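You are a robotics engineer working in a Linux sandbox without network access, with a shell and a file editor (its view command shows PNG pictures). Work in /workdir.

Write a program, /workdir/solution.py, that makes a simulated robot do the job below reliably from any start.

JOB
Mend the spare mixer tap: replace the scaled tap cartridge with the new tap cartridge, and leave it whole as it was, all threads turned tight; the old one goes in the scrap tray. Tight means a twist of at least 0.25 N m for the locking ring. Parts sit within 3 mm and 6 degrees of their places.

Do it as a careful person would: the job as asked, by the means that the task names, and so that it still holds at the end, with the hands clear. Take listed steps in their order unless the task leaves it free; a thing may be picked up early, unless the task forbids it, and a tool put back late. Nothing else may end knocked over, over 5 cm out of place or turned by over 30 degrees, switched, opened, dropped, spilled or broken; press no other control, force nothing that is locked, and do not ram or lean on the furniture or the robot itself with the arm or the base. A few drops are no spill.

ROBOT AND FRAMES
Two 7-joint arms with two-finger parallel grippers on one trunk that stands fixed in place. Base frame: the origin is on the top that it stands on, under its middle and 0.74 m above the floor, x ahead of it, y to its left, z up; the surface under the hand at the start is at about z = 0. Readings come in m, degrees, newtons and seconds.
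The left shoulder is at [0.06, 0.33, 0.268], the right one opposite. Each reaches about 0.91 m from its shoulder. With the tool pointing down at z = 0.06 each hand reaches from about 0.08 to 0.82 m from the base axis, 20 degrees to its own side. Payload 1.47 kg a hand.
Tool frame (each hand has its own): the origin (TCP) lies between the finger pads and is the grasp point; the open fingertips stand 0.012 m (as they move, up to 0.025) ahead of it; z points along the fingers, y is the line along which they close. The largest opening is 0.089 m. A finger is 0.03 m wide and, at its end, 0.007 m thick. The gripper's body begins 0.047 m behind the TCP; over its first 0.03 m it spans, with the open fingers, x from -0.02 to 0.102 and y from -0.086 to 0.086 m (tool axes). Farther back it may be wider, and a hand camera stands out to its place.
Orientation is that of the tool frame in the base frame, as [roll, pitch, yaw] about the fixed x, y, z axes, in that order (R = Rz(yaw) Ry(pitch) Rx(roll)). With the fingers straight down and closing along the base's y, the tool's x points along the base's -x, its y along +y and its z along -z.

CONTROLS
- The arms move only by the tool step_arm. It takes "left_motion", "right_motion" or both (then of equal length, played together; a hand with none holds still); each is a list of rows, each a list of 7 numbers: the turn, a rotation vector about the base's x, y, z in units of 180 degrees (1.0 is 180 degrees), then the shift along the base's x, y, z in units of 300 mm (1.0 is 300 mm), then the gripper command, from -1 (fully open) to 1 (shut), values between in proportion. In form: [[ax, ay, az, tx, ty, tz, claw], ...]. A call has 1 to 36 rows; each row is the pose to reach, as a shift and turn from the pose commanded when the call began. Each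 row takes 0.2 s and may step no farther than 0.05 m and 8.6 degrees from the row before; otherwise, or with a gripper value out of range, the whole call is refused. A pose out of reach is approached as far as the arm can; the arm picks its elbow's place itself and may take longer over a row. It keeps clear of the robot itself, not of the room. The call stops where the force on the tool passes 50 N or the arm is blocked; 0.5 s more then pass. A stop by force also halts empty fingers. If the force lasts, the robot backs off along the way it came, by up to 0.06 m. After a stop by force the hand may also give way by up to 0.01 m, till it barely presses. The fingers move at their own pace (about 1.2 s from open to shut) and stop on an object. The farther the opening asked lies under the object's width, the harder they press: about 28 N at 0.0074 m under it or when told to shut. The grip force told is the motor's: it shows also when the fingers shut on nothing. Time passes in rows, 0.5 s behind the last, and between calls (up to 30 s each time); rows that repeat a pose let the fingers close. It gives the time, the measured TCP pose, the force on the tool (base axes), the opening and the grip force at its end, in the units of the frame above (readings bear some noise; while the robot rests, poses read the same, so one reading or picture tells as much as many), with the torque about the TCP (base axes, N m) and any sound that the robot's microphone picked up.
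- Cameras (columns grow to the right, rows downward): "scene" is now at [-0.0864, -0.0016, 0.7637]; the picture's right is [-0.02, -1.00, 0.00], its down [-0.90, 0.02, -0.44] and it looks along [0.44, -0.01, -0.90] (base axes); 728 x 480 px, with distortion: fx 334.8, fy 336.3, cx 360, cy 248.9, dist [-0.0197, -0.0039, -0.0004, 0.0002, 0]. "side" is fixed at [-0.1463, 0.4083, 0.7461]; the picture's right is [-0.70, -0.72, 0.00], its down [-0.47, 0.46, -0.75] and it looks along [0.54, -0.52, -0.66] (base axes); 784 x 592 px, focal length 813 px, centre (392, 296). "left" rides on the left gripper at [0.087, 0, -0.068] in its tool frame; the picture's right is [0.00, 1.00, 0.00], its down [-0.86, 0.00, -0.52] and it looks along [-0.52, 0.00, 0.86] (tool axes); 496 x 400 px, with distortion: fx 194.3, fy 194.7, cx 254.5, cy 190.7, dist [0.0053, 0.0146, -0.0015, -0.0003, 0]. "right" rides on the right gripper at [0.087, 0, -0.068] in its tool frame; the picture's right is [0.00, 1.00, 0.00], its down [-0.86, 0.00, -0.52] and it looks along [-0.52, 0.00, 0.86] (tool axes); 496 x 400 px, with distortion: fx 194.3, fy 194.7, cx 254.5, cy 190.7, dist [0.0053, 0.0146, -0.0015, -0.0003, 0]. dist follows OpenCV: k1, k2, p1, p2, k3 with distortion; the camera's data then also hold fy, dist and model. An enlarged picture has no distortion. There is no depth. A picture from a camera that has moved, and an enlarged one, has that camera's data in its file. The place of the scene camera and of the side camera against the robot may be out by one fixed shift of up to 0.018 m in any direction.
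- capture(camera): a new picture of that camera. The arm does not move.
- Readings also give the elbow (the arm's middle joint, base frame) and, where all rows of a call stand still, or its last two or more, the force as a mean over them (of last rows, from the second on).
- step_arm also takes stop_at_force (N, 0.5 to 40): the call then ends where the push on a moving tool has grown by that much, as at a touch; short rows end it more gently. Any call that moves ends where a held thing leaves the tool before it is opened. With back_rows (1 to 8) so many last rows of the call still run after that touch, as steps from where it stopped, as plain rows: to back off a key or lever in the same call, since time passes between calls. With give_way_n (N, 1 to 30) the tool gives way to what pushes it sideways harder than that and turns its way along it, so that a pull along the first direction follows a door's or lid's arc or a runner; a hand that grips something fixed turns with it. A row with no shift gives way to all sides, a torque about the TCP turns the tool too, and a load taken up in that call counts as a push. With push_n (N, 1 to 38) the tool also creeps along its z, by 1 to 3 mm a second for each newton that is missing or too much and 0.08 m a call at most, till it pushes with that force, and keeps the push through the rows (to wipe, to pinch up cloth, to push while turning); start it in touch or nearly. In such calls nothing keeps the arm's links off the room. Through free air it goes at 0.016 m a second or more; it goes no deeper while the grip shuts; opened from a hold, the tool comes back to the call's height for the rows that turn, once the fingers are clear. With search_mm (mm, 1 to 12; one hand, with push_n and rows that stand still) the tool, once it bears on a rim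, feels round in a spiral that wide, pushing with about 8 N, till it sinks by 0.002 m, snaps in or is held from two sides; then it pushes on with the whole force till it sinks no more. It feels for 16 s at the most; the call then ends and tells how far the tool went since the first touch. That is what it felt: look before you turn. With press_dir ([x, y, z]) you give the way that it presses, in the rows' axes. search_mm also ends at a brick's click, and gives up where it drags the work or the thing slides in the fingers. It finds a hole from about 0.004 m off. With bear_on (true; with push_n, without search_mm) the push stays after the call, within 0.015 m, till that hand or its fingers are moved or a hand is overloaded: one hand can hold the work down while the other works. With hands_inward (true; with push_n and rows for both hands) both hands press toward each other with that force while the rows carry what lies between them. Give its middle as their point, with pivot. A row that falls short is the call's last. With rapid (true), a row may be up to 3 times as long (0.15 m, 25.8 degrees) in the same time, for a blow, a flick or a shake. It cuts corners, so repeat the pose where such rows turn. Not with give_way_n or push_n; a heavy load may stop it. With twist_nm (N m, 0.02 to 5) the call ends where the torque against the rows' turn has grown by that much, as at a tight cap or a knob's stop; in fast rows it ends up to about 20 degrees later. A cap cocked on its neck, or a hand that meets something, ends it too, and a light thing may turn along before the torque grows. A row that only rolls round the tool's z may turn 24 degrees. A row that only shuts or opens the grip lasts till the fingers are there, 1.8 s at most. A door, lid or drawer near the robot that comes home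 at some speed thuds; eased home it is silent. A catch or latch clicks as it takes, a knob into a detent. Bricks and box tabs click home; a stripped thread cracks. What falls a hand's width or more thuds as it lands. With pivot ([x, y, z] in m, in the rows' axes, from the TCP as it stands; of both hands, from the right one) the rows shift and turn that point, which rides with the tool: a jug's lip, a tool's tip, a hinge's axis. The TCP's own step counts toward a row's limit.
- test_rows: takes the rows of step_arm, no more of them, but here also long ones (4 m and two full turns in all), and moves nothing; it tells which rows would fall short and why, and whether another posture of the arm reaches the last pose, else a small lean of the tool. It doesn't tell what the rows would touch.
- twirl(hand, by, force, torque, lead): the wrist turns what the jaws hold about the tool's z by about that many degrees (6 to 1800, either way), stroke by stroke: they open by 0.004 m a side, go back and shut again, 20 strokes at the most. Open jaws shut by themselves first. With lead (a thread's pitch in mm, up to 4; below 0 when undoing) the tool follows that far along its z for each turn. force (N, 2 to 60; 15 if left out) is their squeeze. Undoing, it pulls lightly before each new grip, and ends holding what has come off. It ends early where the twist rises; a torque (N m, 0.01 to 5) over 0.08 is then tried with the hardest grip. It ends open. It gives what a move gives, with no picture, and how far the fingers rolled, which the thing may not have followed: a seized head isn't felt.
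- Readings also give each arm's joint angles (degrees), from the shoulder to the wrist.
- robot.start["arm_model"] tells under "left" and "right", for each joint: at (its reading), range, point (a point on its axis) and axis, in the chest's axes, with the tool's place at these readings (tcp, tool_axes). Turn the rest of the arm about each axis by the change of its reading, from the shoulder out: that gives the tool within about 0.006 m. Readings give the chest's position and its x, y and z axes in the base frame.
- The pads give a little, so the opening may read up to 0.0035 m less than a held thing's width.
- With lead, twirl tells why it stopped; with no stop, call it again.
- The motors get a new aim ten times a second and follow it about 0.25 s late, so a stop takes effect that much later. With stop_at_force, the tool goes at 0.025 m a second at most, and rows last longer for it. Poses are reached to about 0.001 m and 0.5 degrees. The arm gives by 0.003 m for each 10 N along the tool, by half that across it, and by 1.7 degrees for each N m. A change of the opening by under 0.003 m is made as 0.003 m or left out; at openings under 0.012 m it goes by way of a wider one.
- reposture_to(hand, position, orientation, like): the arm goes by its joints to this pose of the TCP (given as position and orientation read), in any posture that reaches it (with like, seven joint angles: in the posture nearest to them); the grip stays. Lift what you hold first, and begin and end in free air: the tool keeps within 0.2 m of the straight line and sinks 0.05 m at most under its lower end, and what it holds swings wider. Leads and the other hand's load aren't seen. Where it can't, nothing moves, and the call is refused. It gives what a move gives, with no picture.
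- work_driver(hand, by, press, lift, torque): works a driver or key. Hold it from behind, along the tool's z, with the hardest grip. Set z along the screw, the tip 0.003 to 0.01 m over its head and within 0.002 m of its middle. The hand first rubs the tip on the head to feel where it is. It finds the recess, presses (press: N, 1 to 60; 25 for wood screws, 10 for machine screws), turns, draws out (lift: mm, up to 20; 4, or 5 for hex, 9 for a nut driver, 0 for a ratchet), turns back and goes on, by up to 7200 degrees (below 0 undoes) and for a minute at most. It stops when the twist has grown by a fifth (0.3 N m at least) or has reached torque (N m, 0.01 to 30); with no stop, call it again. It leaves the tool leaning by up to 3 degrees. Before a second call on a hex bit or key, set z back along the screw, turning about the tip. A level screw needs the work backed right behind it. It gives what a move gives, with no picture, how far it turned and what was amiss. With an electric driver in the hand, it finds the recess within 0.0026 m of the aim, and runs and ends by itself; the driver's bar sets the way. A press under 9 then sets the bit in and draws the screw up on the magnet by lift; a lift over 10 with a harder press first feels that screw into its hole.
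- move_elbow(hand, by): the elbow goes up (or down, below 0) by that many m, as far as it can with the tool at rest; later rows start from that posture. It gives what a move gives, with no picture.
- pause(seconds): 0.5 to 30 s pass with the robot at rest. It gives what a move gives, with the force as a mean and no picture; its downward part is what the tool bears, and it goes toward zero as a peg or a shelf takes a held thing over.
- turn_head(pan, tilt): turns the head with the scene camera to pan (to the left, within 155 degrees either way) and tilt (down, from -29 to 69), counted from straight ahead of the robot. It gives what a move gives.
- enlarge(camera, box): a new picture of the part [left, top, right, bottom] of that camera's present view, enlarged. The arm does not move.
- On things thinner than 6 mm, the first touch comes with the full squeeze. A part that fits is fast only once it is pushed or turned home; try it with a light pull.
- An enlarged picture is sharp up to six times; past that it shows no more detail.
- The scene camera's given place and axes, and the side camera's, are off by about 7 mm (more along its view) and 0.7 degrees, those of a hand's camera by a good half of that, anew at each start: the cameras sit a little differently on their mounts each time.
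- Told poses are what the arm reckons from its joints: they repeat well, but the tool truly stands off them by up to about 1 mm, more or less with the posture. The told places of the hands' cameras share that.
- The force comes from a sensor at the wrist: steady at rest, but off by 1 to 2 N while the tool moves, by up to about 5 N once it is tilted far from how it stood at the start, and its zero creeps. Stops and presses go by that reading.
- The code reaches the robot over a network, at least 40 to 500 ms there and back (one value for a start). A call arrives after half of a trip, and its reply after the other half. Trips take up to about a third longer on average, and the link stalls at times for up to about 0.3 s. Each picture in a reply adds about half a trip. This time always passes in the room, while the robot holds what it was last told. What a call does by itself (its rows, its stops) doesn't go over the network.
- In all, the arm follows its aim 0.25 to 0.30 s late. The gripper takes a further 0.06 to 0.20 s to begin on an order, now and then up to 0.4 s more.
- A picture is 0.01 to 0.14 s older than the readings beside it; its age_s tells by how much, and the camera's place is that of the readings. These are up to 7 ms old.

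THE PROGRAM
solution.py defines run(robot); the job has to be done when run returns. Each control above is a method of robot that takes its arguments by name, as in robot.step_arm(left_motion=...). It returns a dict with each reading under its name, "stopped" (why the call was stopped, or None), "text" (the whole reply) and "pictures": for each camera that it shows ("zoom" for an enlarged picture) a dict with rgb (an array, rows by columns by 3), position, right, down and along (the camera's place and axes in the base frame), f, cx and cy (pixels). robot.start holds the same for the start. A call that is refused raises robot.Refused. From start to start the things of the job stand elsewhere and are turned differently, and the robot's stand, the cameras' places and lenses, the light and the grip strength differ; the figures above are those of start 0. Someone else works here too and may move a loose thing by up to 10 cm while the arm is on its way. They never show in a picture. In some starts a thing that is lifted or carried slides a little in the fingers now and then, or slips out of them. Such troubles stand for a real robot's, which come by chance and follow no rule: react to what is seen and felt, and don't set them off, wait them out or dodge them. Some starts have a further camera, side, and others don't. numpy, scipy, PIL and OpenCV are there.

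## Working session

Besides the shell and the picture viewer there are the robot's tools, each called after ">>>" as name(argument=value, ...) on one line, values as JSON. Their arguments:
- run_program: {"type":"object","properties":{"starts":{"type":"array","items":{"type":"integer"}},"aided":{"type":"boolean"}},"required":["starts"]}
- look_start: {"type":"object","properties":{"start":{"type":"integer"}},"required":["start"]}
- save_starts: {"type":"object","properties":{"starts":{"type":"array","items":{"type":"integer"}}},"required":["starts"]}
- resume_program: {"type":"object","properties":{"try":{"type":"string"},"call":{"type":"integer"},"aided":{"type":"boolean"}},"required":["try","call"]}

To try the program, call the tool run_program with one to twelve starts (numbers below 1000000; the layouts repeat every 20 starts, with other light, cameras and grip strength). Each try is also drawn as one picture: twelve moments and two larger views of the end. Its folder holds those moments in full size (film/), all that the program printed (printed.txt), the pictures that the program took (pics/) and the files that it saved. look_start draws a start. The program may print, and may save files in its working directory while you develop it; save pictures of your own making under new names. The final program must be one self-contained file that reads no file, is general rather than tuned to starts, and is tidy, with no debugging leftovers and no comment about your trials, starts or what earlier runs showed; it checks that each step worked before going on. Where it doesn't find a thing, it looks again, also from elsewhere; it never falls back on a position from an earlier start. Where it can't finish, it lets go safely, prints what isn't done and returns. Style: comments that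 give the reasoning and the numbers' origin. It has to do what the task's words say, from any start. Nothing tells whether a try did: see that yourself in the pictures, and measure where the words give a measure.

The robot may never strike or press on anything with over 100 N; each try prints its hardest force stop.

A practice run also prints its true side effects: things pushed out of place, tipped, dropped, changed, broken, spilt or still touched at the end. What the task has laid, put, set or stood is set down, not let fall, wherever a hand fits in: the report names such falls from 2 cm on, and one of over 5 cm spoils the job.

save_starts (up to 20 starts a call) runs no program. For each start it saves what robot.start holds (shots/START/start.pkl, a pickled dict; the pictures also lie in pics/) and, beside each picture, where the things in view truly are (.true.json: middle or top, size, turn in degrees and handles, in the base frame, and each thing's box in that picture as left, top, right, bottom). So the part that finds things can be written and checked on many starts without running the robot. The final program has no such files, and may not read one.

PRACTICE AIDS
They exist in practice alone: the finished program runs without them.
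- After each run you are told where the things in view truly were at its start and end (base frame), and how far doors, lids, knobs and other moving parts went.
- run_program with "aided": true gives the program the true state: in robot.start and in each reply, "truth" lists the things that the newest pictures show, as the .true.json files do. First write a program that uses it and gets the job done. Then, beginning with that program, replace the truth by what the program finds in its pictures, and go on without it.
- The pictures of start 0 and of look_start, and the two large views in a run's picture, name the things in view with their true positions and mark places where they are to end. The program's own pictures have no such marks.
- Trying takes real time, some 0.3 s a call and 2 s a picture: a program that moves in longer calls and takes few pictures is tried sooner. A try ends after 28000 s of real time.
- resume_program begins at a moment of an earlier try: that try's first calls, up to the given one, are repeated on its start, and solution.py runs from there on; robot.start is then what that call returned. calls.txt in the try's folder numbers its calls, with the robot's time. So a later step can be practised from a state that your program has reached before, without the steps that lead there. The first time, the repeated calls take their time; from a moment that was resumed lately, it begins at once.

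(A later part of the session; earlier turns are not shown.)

```bash
cd /workdir/dev/v3 && cat p5_scene.py p6_scout.py
```

```text
# --------------------------------------------------------------------- scene

TRAVEL = 0.25           # TCP height at which a held part clears the tap
STAND_OFF = 0.065       # a part is looked at from this far behind its grip
PARKED = [16, -41, -26, 126, -16, 92, -91]     # joint angles of a parked arm, as read


class Scene:
    """What is known to be where."""

    def __init__(self):
        self.tap = None                             # pose of the tap
        self.fitted = [OLD, RING, DOME, HANDLE]     # the parts that sit square on it, from the bottom up
        self.loose = {}                             # part -> pose, of those that stand or lie about
        self.around = {POSTS: upright()}            # shape -> pose, of trays and leaflet
        self.arms = []

    def things(self, *but):
        """(shape, pose) of all things, hands and carried parts but those named."""
        things = [(shape, pose) for shape, pose in self.around.items() if shape not in but]
        things += [(part.shape, pose) for part, pose in self.loose.items() if part not in but]
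        if self.tap and "tap" not in but:
            things.append((tap_shape(*(part for part in self.fitted if part not in but)), self.tap))
        for arm in self.arms:
            if arm not in but:
                things.append((hand_shape(arm.gap), arm.pose))
                if arm.held and arm.held not in but:
                    things.append((arm.held.shape, arm.held_pose))
        return things

    def floor(self, places):
        """Height of what a thing would stand on at these places."""
        heights = np.zeros(np.shape(places)[:-1])
        for tray in (PARTS_TRAY, SCRAP_TRAY):
            if tray in self.around:
                inside = np.abs(self.around[tray].inverse()(places)[..., :2]).max(-1) < 0.1
                heights = np.where(inside, TRAY_FLOOR, heights)
        if self.tap:
            local = self.tap.inverse()(places)
            inside = (np.abs(local[..., 0] - 0.03) < 0.09) & (np.abs(local[..., 1]) < 0.06)
            heights = np.where(inside, BLOCK_TOP, heights)
        return heights

    def grounded(self, places):
        return places + UP * (self.floor(places) - places[..., 2])[..., None]

    def headroom(self, grip):
        """How far the hand stays above the floor in a grip."""
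        points = grip.pose(hand_points(grip.width))
        return (points[:, 2] - self.floor(points)).min()

    def vacant(self, points):
        """Which points are neither in the wall, nor under the leaflet, nor in a loose part."""
        vacant = np.ones(len(points), bool)
        if WALL in self.around:
            vacant &= self.around[WALL].inverse()(points)[:, 0] < 0
        if LEAFLET in self.around:
            x, y, _ = self.around[LEAFLET].inverse()(points).T
            vacant &= (np.abs(x) > 0.21) | (y < 0) | (y > 0.17)
        for part, pose in self.loose.items():
            vacant &= length(points - pose(UP * part.height / 2)) > 0.018
        return vacant

    def could_lie(self, part, pose):
        """Whether a part in this pose rests on the floor, and is not sunk into anything."""
        points = pose(part.shape.skin())
        inner = (points + points.mean(0)) / 2
        return (self.vacant(inner).all() and apart(inner, self.tap.pos).min() > 0.02
                and (inner[:, 2] - self.floor(inner)).min() > -0.004
                and (points[:, 2] - self.floor(points)).min() < 0.012)

    def lies_on_tap(self, part):
        """Whether a loose part has come to rest on top of the tap."""
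        return part in self.loose and self.loose[part](part.shape.middle)[2] > 0.11

    def in_scrap(self, part):
        middle = self.around[SCRAP_TRAY].inverse()(self.loose[part](part.shape.middle))
        return np.abs(middle[:2]).max() < 0.085 and middle[2] < 0.05


class Room:
    """How near points come to some things. Each thing counts as solid down to the table, so a
    hand that is clear at some pose is clear all the way up from there."""

    CELL, CORNER, COUNT = 0.0025, np.array([-0.2, -0.7]), np.array([440, 600])
    SPREADS = np.arange(12) * CELL

    def __init__(self, things):
        tops = np.full(self.COUNT, -1, np.float32)
        for shape, pose in things:
            points = pose(shape.skin())
            np.maximum.at(tops, self.cells(points), points[:, 2])
        # The map of heights, with the things grown sideways by one cell after another.
        self.tops = np.array([cv2.dilate(tops, cv2.getStructuringElement(cv2.MORPH_ELLIPSE, (2 * k + 3,) * 2))
                              for k in range(len(self.SPREADS))])

    def cells(self, points):
        return tuple(np.clip(np.rint((points[:, :2] - self.CORNER) / self.CELL).astype(int), 0, self.COUNT - 1).T)

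    def clearance(self, points):
        """Heights are known better than places, so they are given 2 mm."""
        x, y = self.cells(points)
        near = points[:, 2] - self.tops[-1, x, y] < 0.03
        above = points[near, 2] - self.tops[:, x[near], y[near]] + 0.002
        return np.maximum(above, self.SPREADS[:, None]).min(initial=0.03)


class Arm(Hand):
    """A hand that minds the things around it and the part that it carries."""

    def __init__(self, rig, name, scene):
        super().__init__(rig, name)
        self.scene = scene
        self.grip = None        # the grip last taken
        self.in_hand = None     # the gripped part's pose in the tool frame
        self.held = None        # the part, while it is carried
        scene.arms.append(self)

    @property
    def held_pose(self):
        return self.pose @ self.in_hand

    @property
    def gripping(self):
        """The pads give, so the gap may read up to 3.5 mm under the part's width."""
        return bool(self.grip) and self.asked_gap == 0 and abs(self.gap - self.grip.width) < 0.004

    def check_hold(self):
        if self.held and not self.gripping:
            raise Mishap(f"the {self.held.name} left the fingers")

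    def points(self, pose, width):
        """Points on the forearm, the hand and what it carries, were the tool at this pose."""
        points = [self.forearm(pose), pose(hand_points(width))]
        return np.vstack(points + [(pose @ self.in_hand)(self.held.shape.skin(0.01))] if self.held else points)

    def steer(self, pose, exact=True, **how):
        """Move where the hand should meet nothing."""
        stopped = self.go(pose, **how)
        self.check_hold()
        if stopped:
            raise Mishap(f"the {self.name} hand met something on its way")
        if exact and length(self.pose.pos - pose.pos) > 0.01:
            raise Mishap(f"the {self.name} arm fell short")

    def rise(self, height=TRAVEL):
        if self.pose.pos[2] < height - 0.005:
            self.steer(self.pose.raised_to(height), step=0.015 if self.held else 0.025)

    def detour(self, start, end, least=1):
        """A route on which the hand turns only where its camera swings clear of the wall."""
        wall = self.scene.around.get(WALL)
        first, last = (pose.shifted(-wall.rot[:, 0] * (wall.inverse()(pose.pos)[0] + 0.16))
                       if wall and wall.inverse()(pose.pos)[0] > -0.15 else pose for pose in (start, end))
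        return [first] * (first is not start) + self.route(first, last, least) + [end] * (last is not end)

    def cross(self, poses, gap=None):
        """Go straight up, then across to above the first pose, at the lowest height that clears all.

        Nothing moves unless the arm can go on from there through the poses; tells whether it can.
        """
        room, width = Room(self.scene.things(self)), max(self.gap, gap or 0)
        for height in np.arange(TRAVEL, 0.38, 0.04):
            start, end = self.pose.raised_to(height), poses[0].raised_to(height)
            clear = min(room.clearance(self.points(way, width)) for way in self.detour(start, end, 30))
            if clear > 0.014:
                break
        if clear < min(0.0035, room.clearance(self.points(start, width))):
            return False
        if not self.reaches([start, *self.detour(start, end, 6), *poses]):
            return False
        self.rise(height)
        for way in self.detour(start, end):
            self.steer(way, gap=gap)
        return True

    def travel(self, pose, gap=None):
        if not self.cross([pose], gap):
            raise Mishap(f"the {self.name} arm cannot go where it should")
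        if not self.pose.is_near(pose, 0.002, 0.5):
            self.steer(pose)

    def choose(self, grips, room, back=0.0):
        """Take the cheapest of these grips that is clear and in reach, and go above the pose that
        lies so far back from it. None if there is none.

        Clearance takes long to reckon, so it is added to a grip's cost only once that is the lowest.
        """
        queue = [(grip.cost + self.strain(grip.pose), False, index) for index, grip in enumerate(grips)]
        queue, refused = sorted(entry for entry in queue if entry[0] < np.inf), []
        while queue and len(refused) < 12:
            cost, reckoned, index = heapq.heappop(queue)
            pose, width = grips[index][:2]
            if any(pose.is_near(other, 0.03, 25) for other in refused):
                continue
            if not reckoned:
                clear = min(room.clearance(self.points(pose.back(share * STAND_OFF), width)) for share in (0, 0.4, 1))
                if clear > 0.0035:
                    heapq.heappush(queue, (cost + 20 * max(0, 0.025 - clear), True, index))
            elif self.cross([pose.back(back), pose], None if self.held else min(width + SLACK, OPEN)):
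                return grips[index]
            else:
                refused.append(pose)
        return None

    def hover(self, point, height, *rolls):
        """Bring the hand over a point, or near that, at the first of these rolls that the arm can
        take; tells whether it could. Empty fingers open, so as not to hide the point."""
        azimuth, out = self.azimuth(point), np.clip(apart(point, self.shoulder), 0.25, 0.62)
        for short, roll in itertools.product((0, 0.08), rolls):
            pose = Pose(pointing_down(azimuth + roll), at(self.shoulder + heading(azimuth) * (out - short), height))
            if self.held is HANDLE:     # its lever hides what lies straight below
                pose = pose.shifted(0.09 * pose.rot[:, 1] * np.sign(pose.rot[:, 1] @ (self.shoulder - pose.pos)))
            if self.cross([pose], None if self.held else OPEN):
                if Room(self.scene.things(self)).clearance(self.points(pose, self.gap)) < 0.01:
                    pose = self.pose
                self.steer(pose, rest=1)      # at rest, as a picture is a little older than its pose
                return True
        return False

    def park(self):
        """Out to the side, above the leaflet's top and out of the scene camera's way."""
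        place = np.array([0.33, 0.45 * self.side, 0.36])
        pose = Pose(pointing_down(self.azimuth(place) - 110 * self.side), place)
        if not self.pose.is_near(pose, 0.01, 3):
            start = self.pose.raised_to(0.33)
            for way in [start, *self.detour(start, pose)]:
                self.steer(way, exact=False)
            if self.read("joint angles")[5] < 20 or not self.pose.is_near(pose, 0.01, 3):
                self.reposture(pose, PARKED)        # the wrist has flipped over on the way
            if self.read("elbow")[2] < 0.45:        # it sinks outward little by little, toward the side wall
                self.rig.call("move_elbow", hand=self.name, by=0.3)

    def close_on(self, part, pose, grip):
        """Come in round a part from the stand-off, feeling for anything in the way, and grip."""
        self.grip = grip
        self.settle(grip.pose.back(STAND_OFF))
        self.steer(grip.pose, step=0.005, stop_at_force=6)
        self.settle(grip.pose)
        self.tare()
        self.move(gap=0)
        if not self.gripping:
            raise Mishap(f"the fingers missed the {part.name}")
        self.in_hand = self.pose.inverse() @ pose

    def let_go(self):
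        """Take the load off, open, and draw back along the fingers."""
        self.load(0)
        self.held = None
        self.move(gap=min(max(self.gap, self.grip.width) + SLACK, OPEN))
        self.steer(self.pose.back(STAND_OFF), step=0.02, rest=1)

    def get_clear(self):
        """After a mishap: keep a part that is still carried, let go of all else, and go up."""
        if not self.gripping or self.held in self.scene.fitted:
            self.held = None
        if self.grip and not self.held:
            if self.asked_gap == 0:
                self.let_go()
            elif self.pose.is_near(self.grip.pose, STAND_OFF, 10):
                self.go(self.pose.back(STAND_OFF), step=0.02)
        self.rise()


# ------------------------------------------------------------------- looking

class Scout:
    """Finds and measures things, and notes them in the scene."""

    def __init__(self, rig, scene, left, clear_view):
        self.rig, self.scene, self.left, self.clear_view = rig, scene, left, clear_view
        self.eyes = Eyes(rig, left)

    def screens(self, *but):
        """All that may hide the things named from a camera."""
        left = self.left
        screens = self.scene.things(left, *but) + [(hand_shape(left.gap, camera=False), left.pose)]
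        return screens + [(left.held.shape, left.held_pose)] if left.held and left.held not in but else screens

    def zoom(self, point, size, *but):
        return self.eyes.zoom("left", point, size, self.screens(*but))

    # ---- finding

    def overview(self, pan, *but):
        self.clear_view()
        if length(np.subtract(self.rig.readings["head pan, tilt"], (pan, 62))) > 1:
            self.rig.call("turn_head", pan=pan, tilt=62)
        return self.eyes.look("scene", self.screens(*but))

    def outlooks(self, thing, near, step):
        """Wide views with the places to try in them: from over the place where a thing was last
        known, then from the head, then from over the whole table."""
        def places(middle, reach):
            points = grid(at(middle, 0), reach, step)
            return points[self.scene.vacant(points) & (np.abs(points[:, 0] - 0.45) < 0.42)]
        for roll in () if near is None else (-100, 100, 0):
            if self.left.hover(near, 0.3, roll):
                yield self.eyes.look("left", self.screens(thing)), places(near, 0.17)
        for pan in (0, 25, -25):
            yield self.overview(pan, thing), places((0.45, 0.05), 0.6)
        for middle, roll in itertools.product([(0.35, y, 0) for y in (0.35, 0.1, -0.15)], (-100, 100)):
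            if self.left.hover(np.array(middle), 0.33, roll):
                yield self.eyes.look("left", self.screens(thing)), places(middle, 0.27)

    def seek(self, thing, shape, stances, near, least, step):
        """Pose of a standing thing; None if it is not found.

        What a wide view suggests counts only once an enlarged view bears it out.
        """
        yaw, size = 5 * (len(stances) > 1), max(1.3 * shape.extent, 0.12)
        for view, places in self.outlooks(thing, near, step):
            places = self.scene.grounded(places) if thing is NEW else places
            for hint in view.search(shape, stances, places, step, sliding(step / 2, yaw), 0.0015, 8)[:3]:
                if hint.score > 0.12:
                    close = self.eyes.zoom(view.name, hint.pose(shape.middle), size, self.screens(thing))
                    match = close.refine(shape, hint.pose, sliding(0.002, yaw / 2), 0.002, min(size / 250, 0.002))
                    if match.score > least:
                        return match.pose
        return None

    def find_tap(self, veiled=False):
        """Find the tap wherever it stands; if veiled, without regard to its top."""
        tap, shape = self.scene.tap, VEILED_TAP if veiled else tap_shape(*self.scene.fitted)
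        if tap:
            pose = self.seek("tap", shape, yaws(tap.yaw - 40, tap.yaw + 41, 8), tap.pos, 0.27, 0.006)
        else:
            pose = self.seek("tap", shape, yaws(0, 360, 10), None, 0.27, 0.012)
        if not pose:
            raise Failed("the tap was not found")
        self.scene.tap = pose

    def best_match(self, part, view, stances, places, possible=lambda pose: True):
        """The best possible match of a part in any attitude near these."""
        matches = view.search(part.shape, stances, places, 0.004, tumbling(0.002, 8), keep=8)
        match = next((match for match in matches if match.pose and possible(match.pose)), NO_MATCH)
        if match.pose and not part.is_round:        # the hub may fit with the lever the wrong way round
            matches += view.search(part.shape, [match.pose @ turned for turned in yaws(0, 360, 6)], STILL[None],
                                   0.004, tumbling(0.002, 6))
            match = max((match for match in matches if match.pose and possible(match.pose)), key=by_score)
        return match

    def examine(self, part, hint):
        """Match of a part that lies about as a hint says, but in any attitude: it may lean on something."""
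        scene, shape, spot = self.scene, part.shape, hint(part.shape.middle)
        view = self.zoom(spot, 1.7 * shape.extent, part)
        headings = hint.yaw + np.array([0, 7, -7, 180, 187, 173])
        stances = part.stances(np.arange(0, 360, 22.5), (-40, -25, -10, 0, 10, 25, 40), headings)
        places = grid(at(spot, 0), 0.032, 0.004)
        places = np.unique(np.vstack([places, scene.grounded(places)]), axis=0)
        match = self.best_match(part, view, stances, places, functools.partial(scene.could_lie, part))
        if not match.pose:
            return match
        # Plainly standing or lying, if that fits about as well: then the floor tells the height.
        stance, places = part.levelled(match.pose), grid(match.pose(shape.middle), 0.009, 0.003)
        plain = view.search(shape, [stance], scene.grounded(places), 0.003, sliding(0.0015, 3), keep=2)[0]
        return plain if plain.score > 0.85 * match.score and scene.could_lie(part, plain.pose) else match

    def examine_tap(self, part):
        """Match of a part on top of the tap, and whether it sits square there."""
        axis, middle = self.scene.tap.pos, UP * part.height / 2
        view = self.zoom(at(axis, 0.16), 0.14, part)
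        places = np.vstack([grid(at(axis, z), 0.02, 0.004) for z in np.arange(part.seat, part.entry + 0.03, 0.004)])
        stances = [Pose(stance.rot, middle - stance.rot @ middle)
                   for stance in part.stances((0, 15, 30, 45, -15, -30), (-20, 0, 20))]
        askew, square = self.best_match(part, view, stances, places), self.match_on_axis(view, part, 0.002)
        return (square, True) if square.score > 0.8 * askew.score else (askew, False)

    def hints(self, part, view, places):
        """The four likeliest poses of a fallen part in a wide view, each at another place."""
        places, hints = self.scene.grounded(places), []
        for hint in view.search(part.shape, part.stances((0, 90, 180, 270)), places[view.shows(places + 0.02 * UP)],
                                0.006, sliding(0.003, 5), 0.0015, 16):
            if hint.score > 0.12 and all(apart(hint.pose(part.shape.middle), other(part.shape.middle)) > 0.025
                                         for other in hints):
                hints.append(hint.pose)
        return hints[:4]

    def find_part(self, part, near):
        """Find a part that has fallen or been moved, on the tap or anywhere about.

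        A match counts at once if it is a sure one. A fair one counts when four views have shown
        nothing better, and a poor one when there are no more views.
        """
        scene, on_tap, square, sure, fair, poor = self.scene, NO_MATCH, False, 0.45, 0.34, 0.26
        scene.loose.pop(part, None)
        if part in scene.fitted or apart(near, scene.tap.pos) < 0.1:
            self.find_tap(veiled=True)
            scene.fitted = [other for other in scene.fitted if other is not part]
            self.left.hover(scene.tap.pos, TRAVEL, self.left.roll(self.left.pose), -100, 100)
            on_tap, square = self.examine_tap(part)
        best, outlooks = on_tap, self.outlooks(part, near, 0.006)
        for count in itertools.count():
            view, places = (None, None) if best.score > (sure if count < 4 else fair) else next(outlooks, (None, None))
            if not view:
                break
            for hint in self.hints(part, view, places):
                if best.score <= sure and (view.name == "left" or self.left.hover(hint.pos, 0.3, 0, -100, 100)):
                    best = max(best, self.examine(part, hint), key=by_score)
        if best.score < poor:
            raise Failed(f"the {part.name} was not found")
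        if square and best is on_tap:
            scene.fitted.append(part)
        else:
            scene.loose[part] = best.pose

    # ---- measuring from where the hand is

    def measure_tap(self, without=None):
        """Measure the tap's axis. Gives the view."""
        tap = self.scene.tap
        view = self.zoom(at(tap.pos, 0.14), 0.13, "tap")
        if without:
            view.screens.append((without.shape, tap.shifted(UP * without.seat)))
        shape = tap_shape(*(part for part in self.scene.fitted if part is not without))
        match = view.search(shape, [Pose(tap.rot)], grid(tap.pos, 0.01, 0.002), 0.002, sliding(0.001))[0]
        if match.score < 0.22:
            raise Mishap("the tap is not where it was")
        self.scene.tap = match.pose
        return view

    def measure_spout(self):
        """Measure which way the tap points, from the long edges of its block and spout."""
        tap = self.scene.tap
        view = self.zoom(tap(np.array([0.03, 0, 0.08])), 0.25, "tap")
        match = view.refine(tap_shape(*self.scene.fitted), tap, sliding(0.001, 3), 0.002, 0.0007)
        if match.score < 0.25:
            raise Mishap("the tap is not where it was")
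        self.scene.tap = Pose(match.pose.rot, tap.pos)

    def match_on_axis(self, view, part, play=0.0):
        """Match of a part that sits square on the tap's axis, at whatever height."""
        tap, view.screens = self.scene.tap, self.screens(part)
        heights = np.arange(part.seat - 0.002, part.entry + 0.003, 0.001)
        places = np.vstack([grid(at(tap.pos, z), play, 0.002) for z in heights])
        moves, stances = [(UP * 0.001, STILL)] + sliding(play / 3) * bool(play), [Pose(tap.rot)]
        if not part.is_round:
            moves, stances = moves + [(STILL, UP * 5)], yaws(tap.yaw, tap.yaw + 360, 10)
        return view.search(part.shape, stances, places, 0.002, moves)[0]

    def measure_on_tap(self, part):
        """Measure the tap and its top part, and give the part's pose."""
        match = self.match_on_axis(self.measure_tap(without=part), part)
        if match.score < 0.3:
            raise Mishap(f"the {part.name} is not on the tap")
        return match.pose

    def measure_loose(self, part):
        """Measure a loose part, and give its pose."""
        pose = self.scene.loose[part]
        view = self.zoom(pose(part.shape.middle), 0.12, part)
        turns = not part.is_round or 10 < pose.tilt < 170
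        stances = [upright(yaw=yaw) @ Pose(pose.rot) for yaw in (range(-20, 21, 10) if turns else (0,))]
        if pose.plain:
            moves = sliding(0.0012, 5 * turns)
        else:
            moves = tumbling(0.0012, 4, pose.rot.T[:2 if part.is_round else 3])
        match = view.search(part.shape, stances, grid(pose.pos, 0.02, 0.0025), 0.0025, moves)[0]
        if match.score < 0.33:
            raise Mishap(f"the {part.name} is not where it was")
        self.scene.loose[part] = match.pose
        return match.pose

    def measure_in_hand(self):
        """See how the carried part sits in the left hand: it may slide and tip between the pads.
        Tells whether it was seen."""
        part, tool, pose = self.left.held, self.left.pose, self.left.held_pose
        (x, y, z), middle = tool.rot.T, UP * part.height / 2
        view = self.zoom(pose(part.shape.middle), 0.11, part)
        rots = [turn(y, tip) @ pose.rot for tip in (0, -10, 10, -20, 20)]
        places = np.array([pose(middle) + (x * a + z * b) * MM for a in range(-8, 9, 2) for b in range(-12, 15, 2)])
        moves = [(x * MM, STILL), (y * MM / 2, STILL), (z * MM, STILL), (STILL, y * 3)]
        moves += [(STILL, pose.rot[:, 2] * 3)] * (not part.is_round)
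        matches = view.search(part.shape, [Pose(rot, -rot @ middle) for rot in rots], places, 0.002, moves)
        matches.append(view.refine(part.shape, pose, moves, 0.001, 0.0003))
        # A large tip is unlikely, and has to fit clearly better.
        match = max(matches, key=lambda match: match.score and match.score - 0.005 * length(pose.turn_to(match.pose)))
        if match.score < 0.27:
            return False
        # Less than this is within the measurement's own error, and the grip is the better guide.
        if not match.pose.is_near(pose, 1.5 * MM, 1.8):
            centred = match.pose.shifted(y * ((pose(middle) - match.pose(middle)) @ y))
            self.left.in_hand = tool.inverse() @ centred
        return True

    def measure_tray(self, tray):
        """Measure a tray; look for it if it is not there."""
        pose, view = self.scene.around[tray], self.eyes.look("left", self.screens(tray))
        match = view.search(tray, yaws(pose.yaw - 8, pose.yaw + 9, 4), grid(pose.pos, 0.03, 0.005), 0.005,
                            sliding(0.003, 2), 0.0015, 2)[0]
        pose = match.pose if match.score > 0.45 else self.seek(tray, tray, yaws(0, 90, 8), pose.pos, 0.4, 0.012)
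        if not pose:
            raise Failed("a tray was not found again")
        self.scene.around[tray] = pose

    # ---- the first look round

    def survey(self):
        scene = self.scene
        for shape, stances in ((LEAFLET, yaws(-150, -29, 5)), (WALL, yaws(-21, 22, 3)),
                               (PARTS_TRAY, yaws(0, 90, 8)), (SCRAP_TRAY, yaws(0, 90, 8))):
            pose = self.seek(shape, shape, stances, None, 0.35, 0.018)
            if pose:
                scene.around[shape] = pose
        if SCRAP_TRAY not in scene.around:
            raise Failed("the scrap tray was not found")
        self.find_tap()
        pose = self.seek(NEW, NEW.shape, [upright()], None, 0.35, 0.006)
        if not pose:
            raise Failed("the new cartridge was not found")
        scene.loose[NEW] = pose

    def map_bench(self):
        """Places to stand things on, and how far each is from where the table's own colour ends."""
        scene, view = self.scene, self.overview(0)
        places = grid(np.array([0.35, 0.25, 0]), 0.5, 0.01).reshape(101, 101, 3)
        hues, floor = view.sample(view.hues(), places), scene.floor(places)
        bare = view.shows(places.reshape(-1, 3)).reshape(101, 101) & (floor == 0)
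        wood = length(hues - np.median(hues[bare & (apart(places, scene.tap.pos) < 0.2)], axis=0)) < 0.13
        table = ndimage.binary_closing(wood | ~bare & view.covers(places), iterations=2)
        margins = ndimage.distance_transform_edt(table, 0.01)
        fit = (margins > 0.06) & (wood & bare | (floor == TRAY_FLOOR))
        return places[fit], margins[fit]

    def calibrate(self):
        """Look at the handle from five sides and heights: that gives the hand camera's true pose
        and the tap's. The head camera is out by up to 2 cm, so the rest is measured anew too."""
        scene, left, sightings, wides = self.scene, self.left, [], []
        for roll, height in ((-130, 0.33), (-130, 0.235), (-45, 0.27), (45, 0.33), (130, 0.33)):
            left.travel(Pose(pointing_down(left.azimuth(scene.tap.pos) + roll), at(scene.tap.pos, height)), OPEN)
            left.move(rest=2)
            handle, reach = scene.tap.shifted(UP * HANDLE.seat), 0.015 if sightings else 0.04
            view = self.zoom(handle(UP * HANDLE.height), 0.06 + 2 * reach, "tap")
            match = view.search(HANDLE.shape, yaws(handle.yaw - 8, handle.yaw + 9, 8), grid(handle.pos, reach, 0.003),
                                0.003, sliding(0.0015, 4, 0.004), 0.0002)[0]
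            if match.score < 0.4:
                raise Mishap("the tap is not where it was")
            if not sightings:
                scene.tap = upright(at(match.pose.pos, 0), match.pose.yaw)
            sightings.append((view, match.pose))
            if height > 0.3:
                wides.append((self.eyes.look("left"), left.pose))
        scene.tap, misfit = self.eyes.calibrate(sightings)
        if misfit > 0.7 * MM:
            raise Mishap("the views of the tap do not agree")
        for thing in [shape for shape in scene.around if shape is not POSTS] + [NEW]:
            poses, shape = (scene.loose, NEW.shape) if thing is NEW else (scene.around, thing)
            best = Match(poses[thing], 0.35)
            for view, tool in wides:
                view.camera = tool @ self.eyes.mount @ self.eyes.fix
                view.screens = scene.things(left, thing) + [(hand_shape(OPEN, camera=False), tool)]
                match = view.search(shape, [Pose(best.pose.rot)], grid(poses[thing].pos, 0.03, 0.005), 0.005,
                                    sliding(0.003, 0 if thing is NEW else 2), 0.0015, 2)[0]
                best = max(best, match, key=by_score)
            poses[thing] = best.pose
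```

```bash
cd /workdir/dev/v3 && cat p7_job.py
```

```text
# ----------------------------------------------------------------------- job

THREAD = 0.006          # length of the ring's thread; its pitch is 1.5 mm
STROKE = 240            # of the wrist's 350 degrees; turns the ring 1 mm along its thread
MEETING = np.array([0.35, 0, 0.37])     # where level hands can meet, with their cameras above all things


class Job:
    def __init__(self, robot):
        self.rig, self.scene = Rig(robot), Scene()
        self.left, self.right = Arm(self.rig, "left", self.scene), Arm(self.rig, "right", self.scene)
        self.scout = Scout(self.rig, self.scene, self.left, self.clear_view)
        self.way_out = []       # the right hand's way back from the spout
        self.bench = None       # places to stand things on, and their distances from the table's edge

    def clear_view(self):
        self.let_tap_go()
        self.left.park()
        self.right.park()

    def look_round(self):
        self.scout.survey()
        self.bench = self.scout.map_bench()

    # ---- holding the tap

    def hold_tap(self):
        """Grip the spout from its end, leaning out of the left hand's way.

        The tap stands loose and weighs less than the pull that its parts need. The spout climbs
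        at 12 degrees; 66 mm from the tap's axis its middle is 87 mm high and 22.8 mm thick.
        """
        if self.way_out:
            return
        left, right, axis, spout = self.left, self.right, self.scene.tap.pos, self.scene.tap.yaw
        outward, sideways = heading(spout), heading(spout + 90)
        # The left hand watches from behind the tap, in case that is moved meanwhile.
        watches = [Pose(pointing_down(spout + off), at(axis - 0.19 * outward, 0.3)) for off in (180, 130)]
        left.travel(watches[0] if abs(left.roll(watches[0])) < 150 else watches[1])
        start = Pose(pointing_down(min(spout + 10, -70)), np.array([0.36, -0.2, 0.36]))
        for way in right.route(right.pose, start):
            right.steer(way, gap=0.045)
        room = Room(self.scene.things("tap", right))
        leans = [(46, 26), (46, 35), (45, 45), (40, 60), (35, 68), (27, 71)]
        inward = [(46, -35), (46, -25)]     # toward the robot: better for a spout that points ahead
        for tilt, side in inward + leans if spout > -65 else leans + inward:
            rot = turn(turn(sideways, -12) @ outward, -side) @ turn(sideways, tilt) @ pointing_down(spout)
            grip = Pose(rot, at(axis, 0.087) + 0.066 * outward).back(0.008)
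            before = grip.back(0.05)
            away = UP + 0.35 * outward + sideways * np.sign(side) * max(0, abs(side) - 28) / 55
            way = [before.shifted(0.16 * away), before.shifted(0.08 * away), before, grip]
            if (min(room.clearance(pose(hand_points(0.027))) for pose in way) > 0.0035
                    and right.reaches(way + [grip.shifted(-0.008 * UP)])):
                break
        else:
            raise Failed("the right hand cannot reach the spout")
        self.way_out = [way[0]]
        try:
            right.steer(way[0])
            self.scout.measure_spout()
            self.way_out = [before, way[0]]
            right.steer(before)
            right.steer(grip, step=0.005, stop_at_force=6)
            right.settle(grip)
            right.tare()
            right.move(gap=0)
            if not 0.019 < right.gap < 0.034:       # wider where the pads catch the spout's end piece
                raise Mishap("the right hand missed the spout")
        except Mishap:
            self.let_tap_go()
            raise

    def let_tap_go(self):
        if self.way_out:
            if self.right.asked_gap == 0:
                self.right.load(0)
                self.right.move(gap=0.045)
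            for pose in self.way_out:
                self.right.go(pose, step=0.02)
            self.way_out = []
            self.right.park()

    # ---- picking up and setting down

    def grip_on_tap(self, part, roll=None):
        """Grip the top part on the tap. Gives how far it sits above its seat."""
        left, seat = self.left, self.scene.tap.shifted(UP * part.seat)
        grips = part.square_grips if roll is None else [part.square_grip(left.azimuth(seat.pos) + roll - seat.yaw)]
        grips = [grip.moved(seat, 0.0005 * length(left.pose.turn_to(seat @ grip.pose))) for grip in grips]
        grip = left.choose(grips, Room(self.scene.things("tap", left, self.right)))
        if not grip:
            raise Mishap(f"the hand cannot get at the {part.name} on the tap")
        left.steer(grip.pose.raised_to(TRAVEL), rest=1)
        seen = self.scout.measure_on_tap(part)
        proud = seen.pos[2] - part.seat
        proud *= proud > 1.5 * MM       # less is the measurement's error
        pose = Pose(seen.rot, at(seen.pos, part.seat + proud))
        grip = grip.moved(pose @ seat.inverse())
        left.steer(grip.pose.back(STAND_OFF))
        left.close_on(part, pose, grip)
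        return proud

    def grips_on(self, part):
        """The grips on a loose part that come from above and keep the fingers off the floor."""
        pose, grips = self.scene.loose[part], []
        for grip in part.square_grips + part.other_grips:
            cost = 0.004 * length((pose @ grip.pose).lean)
            if part is HANDLE and grip.use == FITTING:      # the wrist must turn the lever over the spout later
                roll = abs(self.left.roll(self.scene.tap @ grip.pose))
                cost += 0.0005 * roll + 2 * (roll > 150)
            grips.append(grip.moved(pose, cost))
        return [grip for grip in grips if length(grip.pose.lean) < 62 and self.scene.headroom(grip) > MM]

    def nudge(self, part):
        """Push a part 5 cm out into the open, with the fingertips shut and 8 mm over the floor."""
        scene, skin = self.scene, self.scene.loose[part](part.shape.skin())
        middle, others = scene.loose[part](UP * part.height / 2), Room(scene.things(part, *scene.arms))
        pushes, strokes = [], {}
        for way, aside in itertools.product(RADIAL, (0, 0.008, -0.008)):
            if others.clearance(np.linspace(middle, middle + 0.05 * way, 10)) > 0.004:
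                behind = middle + way * (((skin - middle) @ way).min() - 0.025) + np.cross(UP, way) * aside
                start = at(behind, scene.floor(np.array([middle, behind, middle + 0.03 * way])).max() + 0.008)
                cost = 10 * abs(aside) - 20 * others.clearance(skin + 0.05 * way + 0.01 * UP)
                for azimuth, lean in itertools.product(range(0, 360, 90), [STILL] + RADIAL[::6] + [2.5 * LEFT]):
                    rot = upright(yaw=bearing(way)).rot @ turn(lean, 10) @ pointing_down(azimuth)
                    tool = Pose(rot, start).back(fingertips(0))
                    if all(others.clearance(tool(hand_points(0)) + far * way) > 0.003 for far in (0.075, 0.04, 0)):
                        pushes.append(Grip(tool, 0, CARRYING, cost + 0.1 * length(lean)))
                        strokes[tool] = 0.075 * way
        for arm in scene.arms:
            push = arm.choose(pushes, Room(scene.things(arm)), STAND_OFF)
            if push:
                arm.steer(push.pose.back(STAND_OFF), gap=0.001)
                arm.steer(push.pose, step=0.005, stop_at_force=5)
                arm.move(strokes[push.pose], step=0.004, stop_at_force=5)
                arm.go(arm.pose.shifted(-0.1 * strokes[push.pose]))
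                arm.steer(arm.pose.back(STAND_OFF), step=0.02)
                return

    def pick_up(self, part):
        """Grip a loose part and lift it: with the left hand if that can, and squarely if there is room."""
        scene, pose = self.scene, self.scene.loose[part]
        on_tap = scene.lies_on_tap(part)
        if on_tap:
            self.hold_tap()     # the part may be jammed there
        else:
            self.let_tap_go()
        grips = self.grips_on(part)
        if on_tap:      # the fingers reach round the tap's top, but must stay above its shoulder
            grips = [grip for grip in grips if grip.pose(hand_points(grip.width))[:, 2].min() > 0.134]
        for arm in scene.arms[:1] if on_tap else scene.arms:
            grip = arm.choose(grips, Room(scene.things(part, arm, on_tap and "tap")), STAND_OFF)
            if grip:
                break
            arm.park()
        else:
            if not on_tap:
                self.nudge(part)
            raise Mishap(f"the {part.name} lay where no hand could grip it")
        arm.steer(grip.pose.back(STAND_OFF), rest=1)
        seen = self.scout.measure_loose(part) if arm is self.left else pose
        if not seen.is_near(pose, 0.012, 20):
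            self.pick_up(part)      # what was clear there need not be clear here
            return
        grip = grip.moved(seen @ pose.inverse())
        arm.close_on(part, seen, grip.moved(upright(UP * max(0, MM - scene.headroom(grip)))))
        if on_tap:
            self.pull(part)
        arm.held = part
        del scene.loose[part]
        arm.rise()

    def set_down(self, arm, places, costs, checked=True):
        """Stand the carried part at the best of these places, and see that it stands. If the grip
        allows no better, the part is laid as it lay."""
        scene, part = self.scene, arm.held
        seen = arm is self.left and self.scout.measure_in_hand()
        stance = part.shape.resting((arm.grip.pose @ arm.in_hand).rot) if arm.grip.use == CARRYING else upright()
        tools = [turned @ stance @ arm.in_hand.inverse() for turned in yaws(0, 360, 30)]
        grip = arm.choose([arm.grip._replace(pose=tool.shifted(place), cost=cost) for tool in tools
                           for place, cost in zip(scene.grounded(places), costs)], Room(scene.things(arm)))
        if not grip:
            raise Mishap(f"there is no room to set the {part.name} down")
        pose = grip.pose @ arm.in_hand
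        # A part may have slid a centimetre on the way, so the last 2 cm are felt for.
        arm.steer(grip.pose.shifted(UP * 0.02), rest=2)
        arm.tare()
        touched = arm.move(-UP * 0.036, step=0.002, stop_at_force=3)
        arm.check_hold()
        leeway = 0.004 if seen and self.scout.measure_in_hand() else 0.018
        if checked and (not touched or abs(arm.held_pose.pos[2] - pose.pos[2]) > leeway):
            self.bench = [column[apart(self.bench[0], pose.pos) > 0.06] for column in self.bench]
            raise Mishap(f"the {part.name} did not come down on a level top")
        scene.loose[part] = pose
        arm.let_go()
        if arm is self.right:
            arm.park()
        if checked and arm is self.left and arm.grip.use == FITTING:
            self.scout.measure_loose(part)
        elif checked:
            self.scout.find_part(part, pose.pos)

    def set_aside(self, arm, checked=True):
        """Set the carried part down near the tap, where the left hand takes it again with ease.

        Places in the parts tray or far from the table's edge are better, as round parts can roll.
        """
        scene, (places, margins) = self.scene, self.bench
        out, from_tap = apart(places, self.left.shoulder), apart(places, scene.tap.pos)
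        fit = (out > 0.3) & (out < 0.66) & (apart(places, arm.shoulder) < 0.62) & (places[:, 0] > 0.12)
        fit &= from_tap > 0.14
        if self.way_out:
            fit &= places[:, 1] > scene.tap.pos[1] + 0.05       # the other side is the right arm's
        for pose in scene.loose.values():
            fit &= apart(places, pose.pos) > 0.09
        costs = from_tap + np.where(scene.floor(places) == TRAY_FLOOR, 0, 0.04 + np.maximum(0, 0.16 - margins))
        costs += 0.3 * (apart(places, scene.around[SCRAP_TRAY].pos) < 0.2)
        best = np.flatnonzero(fit)[np.argsort(costs[fit])[:900]]
        self.set_down(arm, places[best], costs[best], checked)

    def hand_over(self):
        """Pass the carried part to the right hand, which grips it from its top; tells whether it could.

        The hands lean toward each other, and their fingers pass on different sides of the part.
        """
        left, right, part = self.left, self.right, self.left.held

        def taken(pose, grip):
            ahead, across, up = (pose @ grip.pose).rot[:, 2]
            return grip.moved(pose, 3 * (abs(ahead) + max(0, -across) + 3 * max(0, up)))
        self.let_tap_go()
        self.scout.measure_in_hand()
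        fingers = left.in_hand.inverse()(hand_points(left.grip.width))
        takes = [grip for grip in part.square_grips + part.other_grips if grip.use != CARRYING and not any(
            hand_shape(grip.width + more).touches(grip.pose.inverse()(fingers), 0.005) for more in (0, SLACK))]
        takes, offers = sorted(takes, key=lambda grip: grip.cost)[:24], []
        for lean, azimuth in itertools.product((90, 75, 60, 45), range(0, 360, 15)):
            tool = Pose(turn(AHEAD, -lean) @ pointing_down(azimuth), MEETING)
            answers = [taken(tool @ left.in_hand, grip) for grip in takes]
            cost = min((grip.cost + right.strain(grip.pose) for grip in answers), default=np.inf)
            offers.append(left.grip._replace(pose=tool, cost=cost))
        if not left.choose(offers, Room(self.scene.things(left))):
            return False
        left.move(rest=2)
        self.scout.measure_in_hand()
        pose = left.held_pose
        grip = right.choose([taken(pose, grip) for grip in takes], Room(self.scene.things(left, right)), 0.1)
        if not grip:
            return False
        left.tare()
        right.close_on(part, pose, grip)
        right.held = part
        left.let_go()
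        left.park()
        return True

    def fetch(self, part):
        """Get a part squarely into the left hand. One that has fallen over is stood up first."""
        left, right = self.left, self.right
        for _ in range(5):
            if right.held:
                self.set_aside(right)
            if not left.held:
                self.pick_up(part)
            if left.held and left.grip.use == FITTING:
                return
            if left.held and (left.grip.use == STANDING or not self.hand_over()):
                self.set_aside(left)
        raise Failed(f"the {part.name} could not be stood up")

    # ---- taking the tap apart

    def pull(self, part):
        """Draw a pushed-on part off, with the tap borne down by 22 N against the pull."""
        self.right.load(22)
        start, way = self.left.pose.pos[2], 0.038 if part is OLD else 0.004
        for _ in range(40):
            risen = self.left.pose.pos[2] - start
            if risen > way and self.left.force[2] > -2.5:
                return
            if self.left.force[2] < -42 or not self.left.gripping:
                break
            self.left.yield_and_feed(0.002 if risen < 0.002 else 0.004)
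        raise Mishap(f"the {part.name} did not come off")

    def regrip_ring(self, roll, proud):
        """Let go of the ring, roll the wrist back, and grip it again, centred on the tap's axis."""
        grip = Pose(pointing_down(self.left.azimuth(self.scene.tap.pos) + roll),
                    at(self.scene.tap.pos, RING.seat + RING.reach + proud))
        self.left.move(gap=RING.width + 0.012)
        back = self.left.route(self.left.pose, grip, 8)
        self.left.move(spin=sum(a.turn_to(b)[2] for a, b in zip([self.left.pose] + back, back)) * UP, rate=20)
        self.left.go(grip, rest=1)
        self.left.tare()
        self.left.move(gap=0)
        if not self.left.gripping:
            raise Mishap("the fingers missed the locking ring")
        self.left.in_hand = self.left.pose.inverse() @ self.scene.tap.shifted(UP * (RING.seat + proud))

    def unscrew(self, proud):
        """Undo the ring stroke by stroke, until a light tug lifts it."""
        self.right.load(8)
        for stroke in range(10):
            # The first stroke is slower: it has to break the ring loose.
            if self.left.move(UP * MM, UP * STROKE, rate=16 if stroke else 8):
                raise Mishap("the locking ring would not turn")
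            proud = min(proud + MM, THREAD)
            if proud > THREAD - 1.5 * MM:
                height = self.left.pose.pos[2]
                self.left.move(UP * 0.0035, rest=2)
                if self.left.pose.pos[2] - height > 0.002 and self.left.force[2] > -4:
                    return
                self.left.move(-UP * 0.0035)
            self.regrip_ring(-STROKE / 2, proud)
        raise Mishap("the locking ring did not come off")

    def detach(self, part):
        self.hold_tap()
        if part is RING:
            self.unscrew(self.grip_on_tap(part, -STROKE / 2))
        else:
            self.grip_on_tap(part)
            self.pull(part)
        self.left.held = part
        self.scene.fitted.remove(part)
        self.left.rise()

    def take_off(self, part):
        """A part that has slipped and fallen clear of the tap may lie there till it is needed."""
        if part in self.scene.fitted:
            self.detach(part)
        elif self.scene.lies_on_tap(part):
            self.pick_up(part)
        if self.left.held:
            self.set_aside(self.left)

    def scrap(self, part):
        """Stand the old cartridge well inside the scrap tray, and see both there."""
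        scene, left = self.scene, self.left
        if part in scene.fitted:
            self.detach(part)
        elif part not in scene.loose or not scene.in_scrap(part):
            self.fetch(part)
        self.let_tap_go()
        if left.held:
            left.hover(scene.around[SCRAP_TRAY].pos, TRAVEL, 90, 0, -90)
            self.scout.measure_tray(SCRAP_TRAY)
            places = grid(STILL, 0.06, 0.01)
            self.set_down(left, scene.around[SCRAP_TRAY](places), length(places))
        left.hover(scene.loose[part].pos, TRAVEL, left.roll(left.pose), 0, 90, -90)
        self.scout.measure_tray(SCRAP_TRAY)
        if not scene.in_scrap(part):
            raise Mishap("the old cartridge is not in the scrap tray")

    # ---- putting it together

    def bring(self, part):
        """Bring the carried part straight over the tap's axis, just short of touching."""
        yaw = self.scene.tap.yaw
        if part is not HANDLE:      # the ring arrives with the wrist wound up for its first stroke
            azimuth = self.left.azimuth(self.scene.tap.pos) + (STROKE / 2 if part is RING else 0)
            yaw = azimuth - self.left.in_hand.inverse().yaw
        tool = upright(self.scene.tap.pos, yaw) @ self.left.in_hand.inverse()
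        # Seen from straight above, the part hides the tap.
        aside = tool.rot[:, 1] * np.sign(tool.rot[:, 1] @ (self.left.shoulder - tool.pos))
        self.left.travel(tool.shifted(0.06 * aside).raised_to(TRAVEL))
        self.left.move(rest=1)
        self.scout.measure_tap()
        if part is HANDLE:
            self.scout.measure_spout()
            yaw = self.scene.tap.yaw
        self.left.steer((upright(self.scene.tap.pos, yaw) @ self.left.in_hand.inverse()).raised_to(TRAVEL), rest=1)
        if not self.scout.measure_in_hand():
            self.set_aside(self.left)
            raise Mishap(f"the {part.name} did not sit in the fingers as it should")
        tool = upright(at(self.scene.tap.pos, part.entry + 0.004), yaw) @ self.left.in_hand.inverse()
        self.left.settle(tool.raised_to(TRAVEL))
        self.left.steer(tool, step=0.005, stop_at_force=4)
        self.left.move(rest=2)
        self.left.tare()

    def push(self, part, most):
        """Feed the gripped part down, giving way sideways, until it takes this force."""
        for _ in range(50):
            if self.left.yield_and_feed(-0.002) > most:
                return
            self.left.check_hold()
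            # By now the pads slide over the part, and the fingertips are about to meet the tap.
            if self.left.pose.pos[2] < part.seat + part.reach - 0.003:
                return

    def start_thread(self):
        """Lower the ring onto its thread. Its hole may catch on the cartridge; a twist frees it."""
        for _ in range(4):
            self.push(RING, 5)
            self.scout.measure_in_hand()
            if self.left.held_pose.pos[2] < RING.seat + THREAD + 0.003:
                return
            self.left.move(spin=UP * 15)
            self.left.move(spin=-UP * 15)
            self.left.yield_and_feed(MM)
        raise Mishap("the locking ring did not come down to its thread")

    def screw(self, proud):
        """Run the ring down stroke by stroke, and tighten it."""
        for _ in range(12):
            self.regrip_ring(STROKE / 2, proud)
            # Near the seat it turns slowly, since a stop takes effect a quarter second late.
            pieces = 2 if proud < 2.5 * MM else 1
            for _ in range(pieces):
                if self.left.move(-UP * MM / pieces, -UP * STROKE / pieces, rate=8 / pieces, twist_nm=0.2):
                    if self.tighten():
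                        return
                    break
            proud = max(proud - MM, 0)
        raise Mishap("the locking ring did not come tight")

    def tighten(self):
        """Turn on in small steps until the twist is well over the 0.25 N m asked for.

        The pads slip at about 0.5 N m, which spares the thread, and single readings scatter by
        0.2 N m while they do. So several must be high.
        """
        twists = []
        for _ in range(12):
            self.left.move(spin=-UP * 2.5, rest=2)
            twists.append(self.left.twist)
            self.rig.call("pause", seconds=0.5)
            twists.append(self.left.twist)
            if np.sum(np.array(twists) > 0.42) >= 2:
                return True
        return np.sum(np.array(twists) > 0.3) >= 4

    def press(self, part):
        """Press a part home with the fingertips, which can push harder than the pads can hold.

        On the dome they stand either side of the cartridge. Push fits take up to about 35 N.
        """
        gap = 0.03 if part is DOME else 0.014
        top = Pose(pointing_down(self.left.pose.yaw), at(self.scene.tap.pos, part.seat + part.height + fingertips(gap)))
        self.left.move(gap=gap)
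        self.left.settle(top.shifted(UP * 0.03))
        self.left.tare()
        self.left.move(-UP * 0.036, step=0.003, stop_at_force=3)
        heard = len(self.rig.sounds)
        for _ in range(20):
            if self.left.yield_and_feed(-0.0015) > 40 or self.snapped(heard):
                break
        self.left.load(0)
        self.left.move(UP * 0.004)
        self.left.go(top.raised_to(TRAVEL), step=0.02, rest=1)

    def snapped(self, since):
        return any("snap" in sound or "click" in sound for sound in self.rig.sounds[since:])

    def put_on(self, part):
        """Fit a part, make it fast, and see that it sits at its place."""
        left = self.left
        if part in self.scene.fitted:
            self.let_tap_go()
            self.grip_on_tap(part, STROKE / 2 if part is RING else None)
            left.held = part
        else:
            self.fetch(part)
            self.let_tap_go()
            self.bring(part)
            self.scene.fitted.append(part)
        heard = len(self.rig.sounds)
        if part is RING:
            self.start_thread()
            proud = np.clip(left.held_pose.pos[2] - RING.seat, 0, THREAD)
            left.load(0)
            left.held = None
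            self.screw(proud)
        else:
            # The pads slide on the dome at 19 N and on the handle soon after; on the cartridge
            # the fingertips come to bear on its shoulder.
            self.push(part, {NEW: 36, DOME: 14, HANDLE: 20}[part])
        left.let_go()
        if part in (DOME, HANDLE) and not self.snapped(heard):
            self.press(part)
        self.check_seated(part)

    def check_seated(self, part):
        """A part that is off by more than the task allows, less the measurement's error, comes off again."""
        self.left.steer(self.left.pose.raised_to(TRAVEL), gap=part.width + SLACK, rest=1)
        pose = self.scout.measure_on_tap(part)
        if part is HANDLE:
            self.scout.measure_spout()
        if pose.pos[2] - part.seat > 0.002 or (part is HANDLE and abs(wrap(pose.yaw - self.scene.tap.yaw)) > 4):
            self.detach(part)
            self.set_aside(self.left)
            raise Mishap(f"the {part.name} did not sit at its place")

    # ---- when a step goes wrong

    def regroup(self, part):
        """Get the hands clear, and find out anew where the tap and the part are."""
        scene, left, right = self.scene, self.left, self.right
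        self.rig.call("pause", seconds=2)       # what has fallen comes to rest
        last = scene.loose.get(part, (right if right.held else left).pose).pos
        left.get_clear()
        self.let_tap_go()
        right.get_clear()
        right.park()
        if part and not left.held and not right.held:
            self.scout.find_part(part, last)
        else:
            self.scout.find_tap()

    def insist(self, step, part=None):
        """Do a step; after a mishap look again and take it up from where things then are."""
        for attempt in range(8):
            try:
                if attempt:
                    self.regroup(part)
                return step(part) if part else step()
            except Mishap as mishap:
                reason = mishap
        raise Failed(reason)

    def wind_up(self):
        """Leave nothing in the hands, and both of them clear of the work."""
        def put_away(arm):
            arm.get_clear()
            if arm.held:
                self.set_aside(arm, checked=False)
        actions = [functools.partial(put_away, self.left), self.let_tap_go, self.left.park,
                   functools.partial(put_away, self.right), self.right.park]
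        for action in actions:
            try:
                action()
            except (Mishap, Failed, self.rig.robot.Refused) as error:
                print(f"While clearing away: {error}.")

    def steps(self):
        """(what it achieves, action) in order."""
        steps = [("find the things", self.look_round),
                 ("measure the tap", functools.partial(self.insist, self.scout.calibrate))]
        for verb, step, parts in (("take off", self.take_off, (HANDLE, DOME, RING)), ("scrap", self.scrap, (OLD,)),
                                  ("fit", self.put_on, (NEW, RING, DOME, HANDLE))):
            steps += [(f"{verb} the {part.name}", functools.partial(self.insist, step, part)) for part in parts]
        return steps


def run(robot):
    job = Job(robot)
    steps = job.steps()
    try:
        while steps:
            steps[0][1]()
            steps.pop(0)
    except (Mishap, Failed, robot.Refused) as error:
        print(f"Stopped: {error}. Not done: {'; '.join(name for name, _ in steps)}.")
    job.wind_up()
    if not steps:
        print("The tap has its new cartridge and is whole again; the old one is in the scrap tray.")
```

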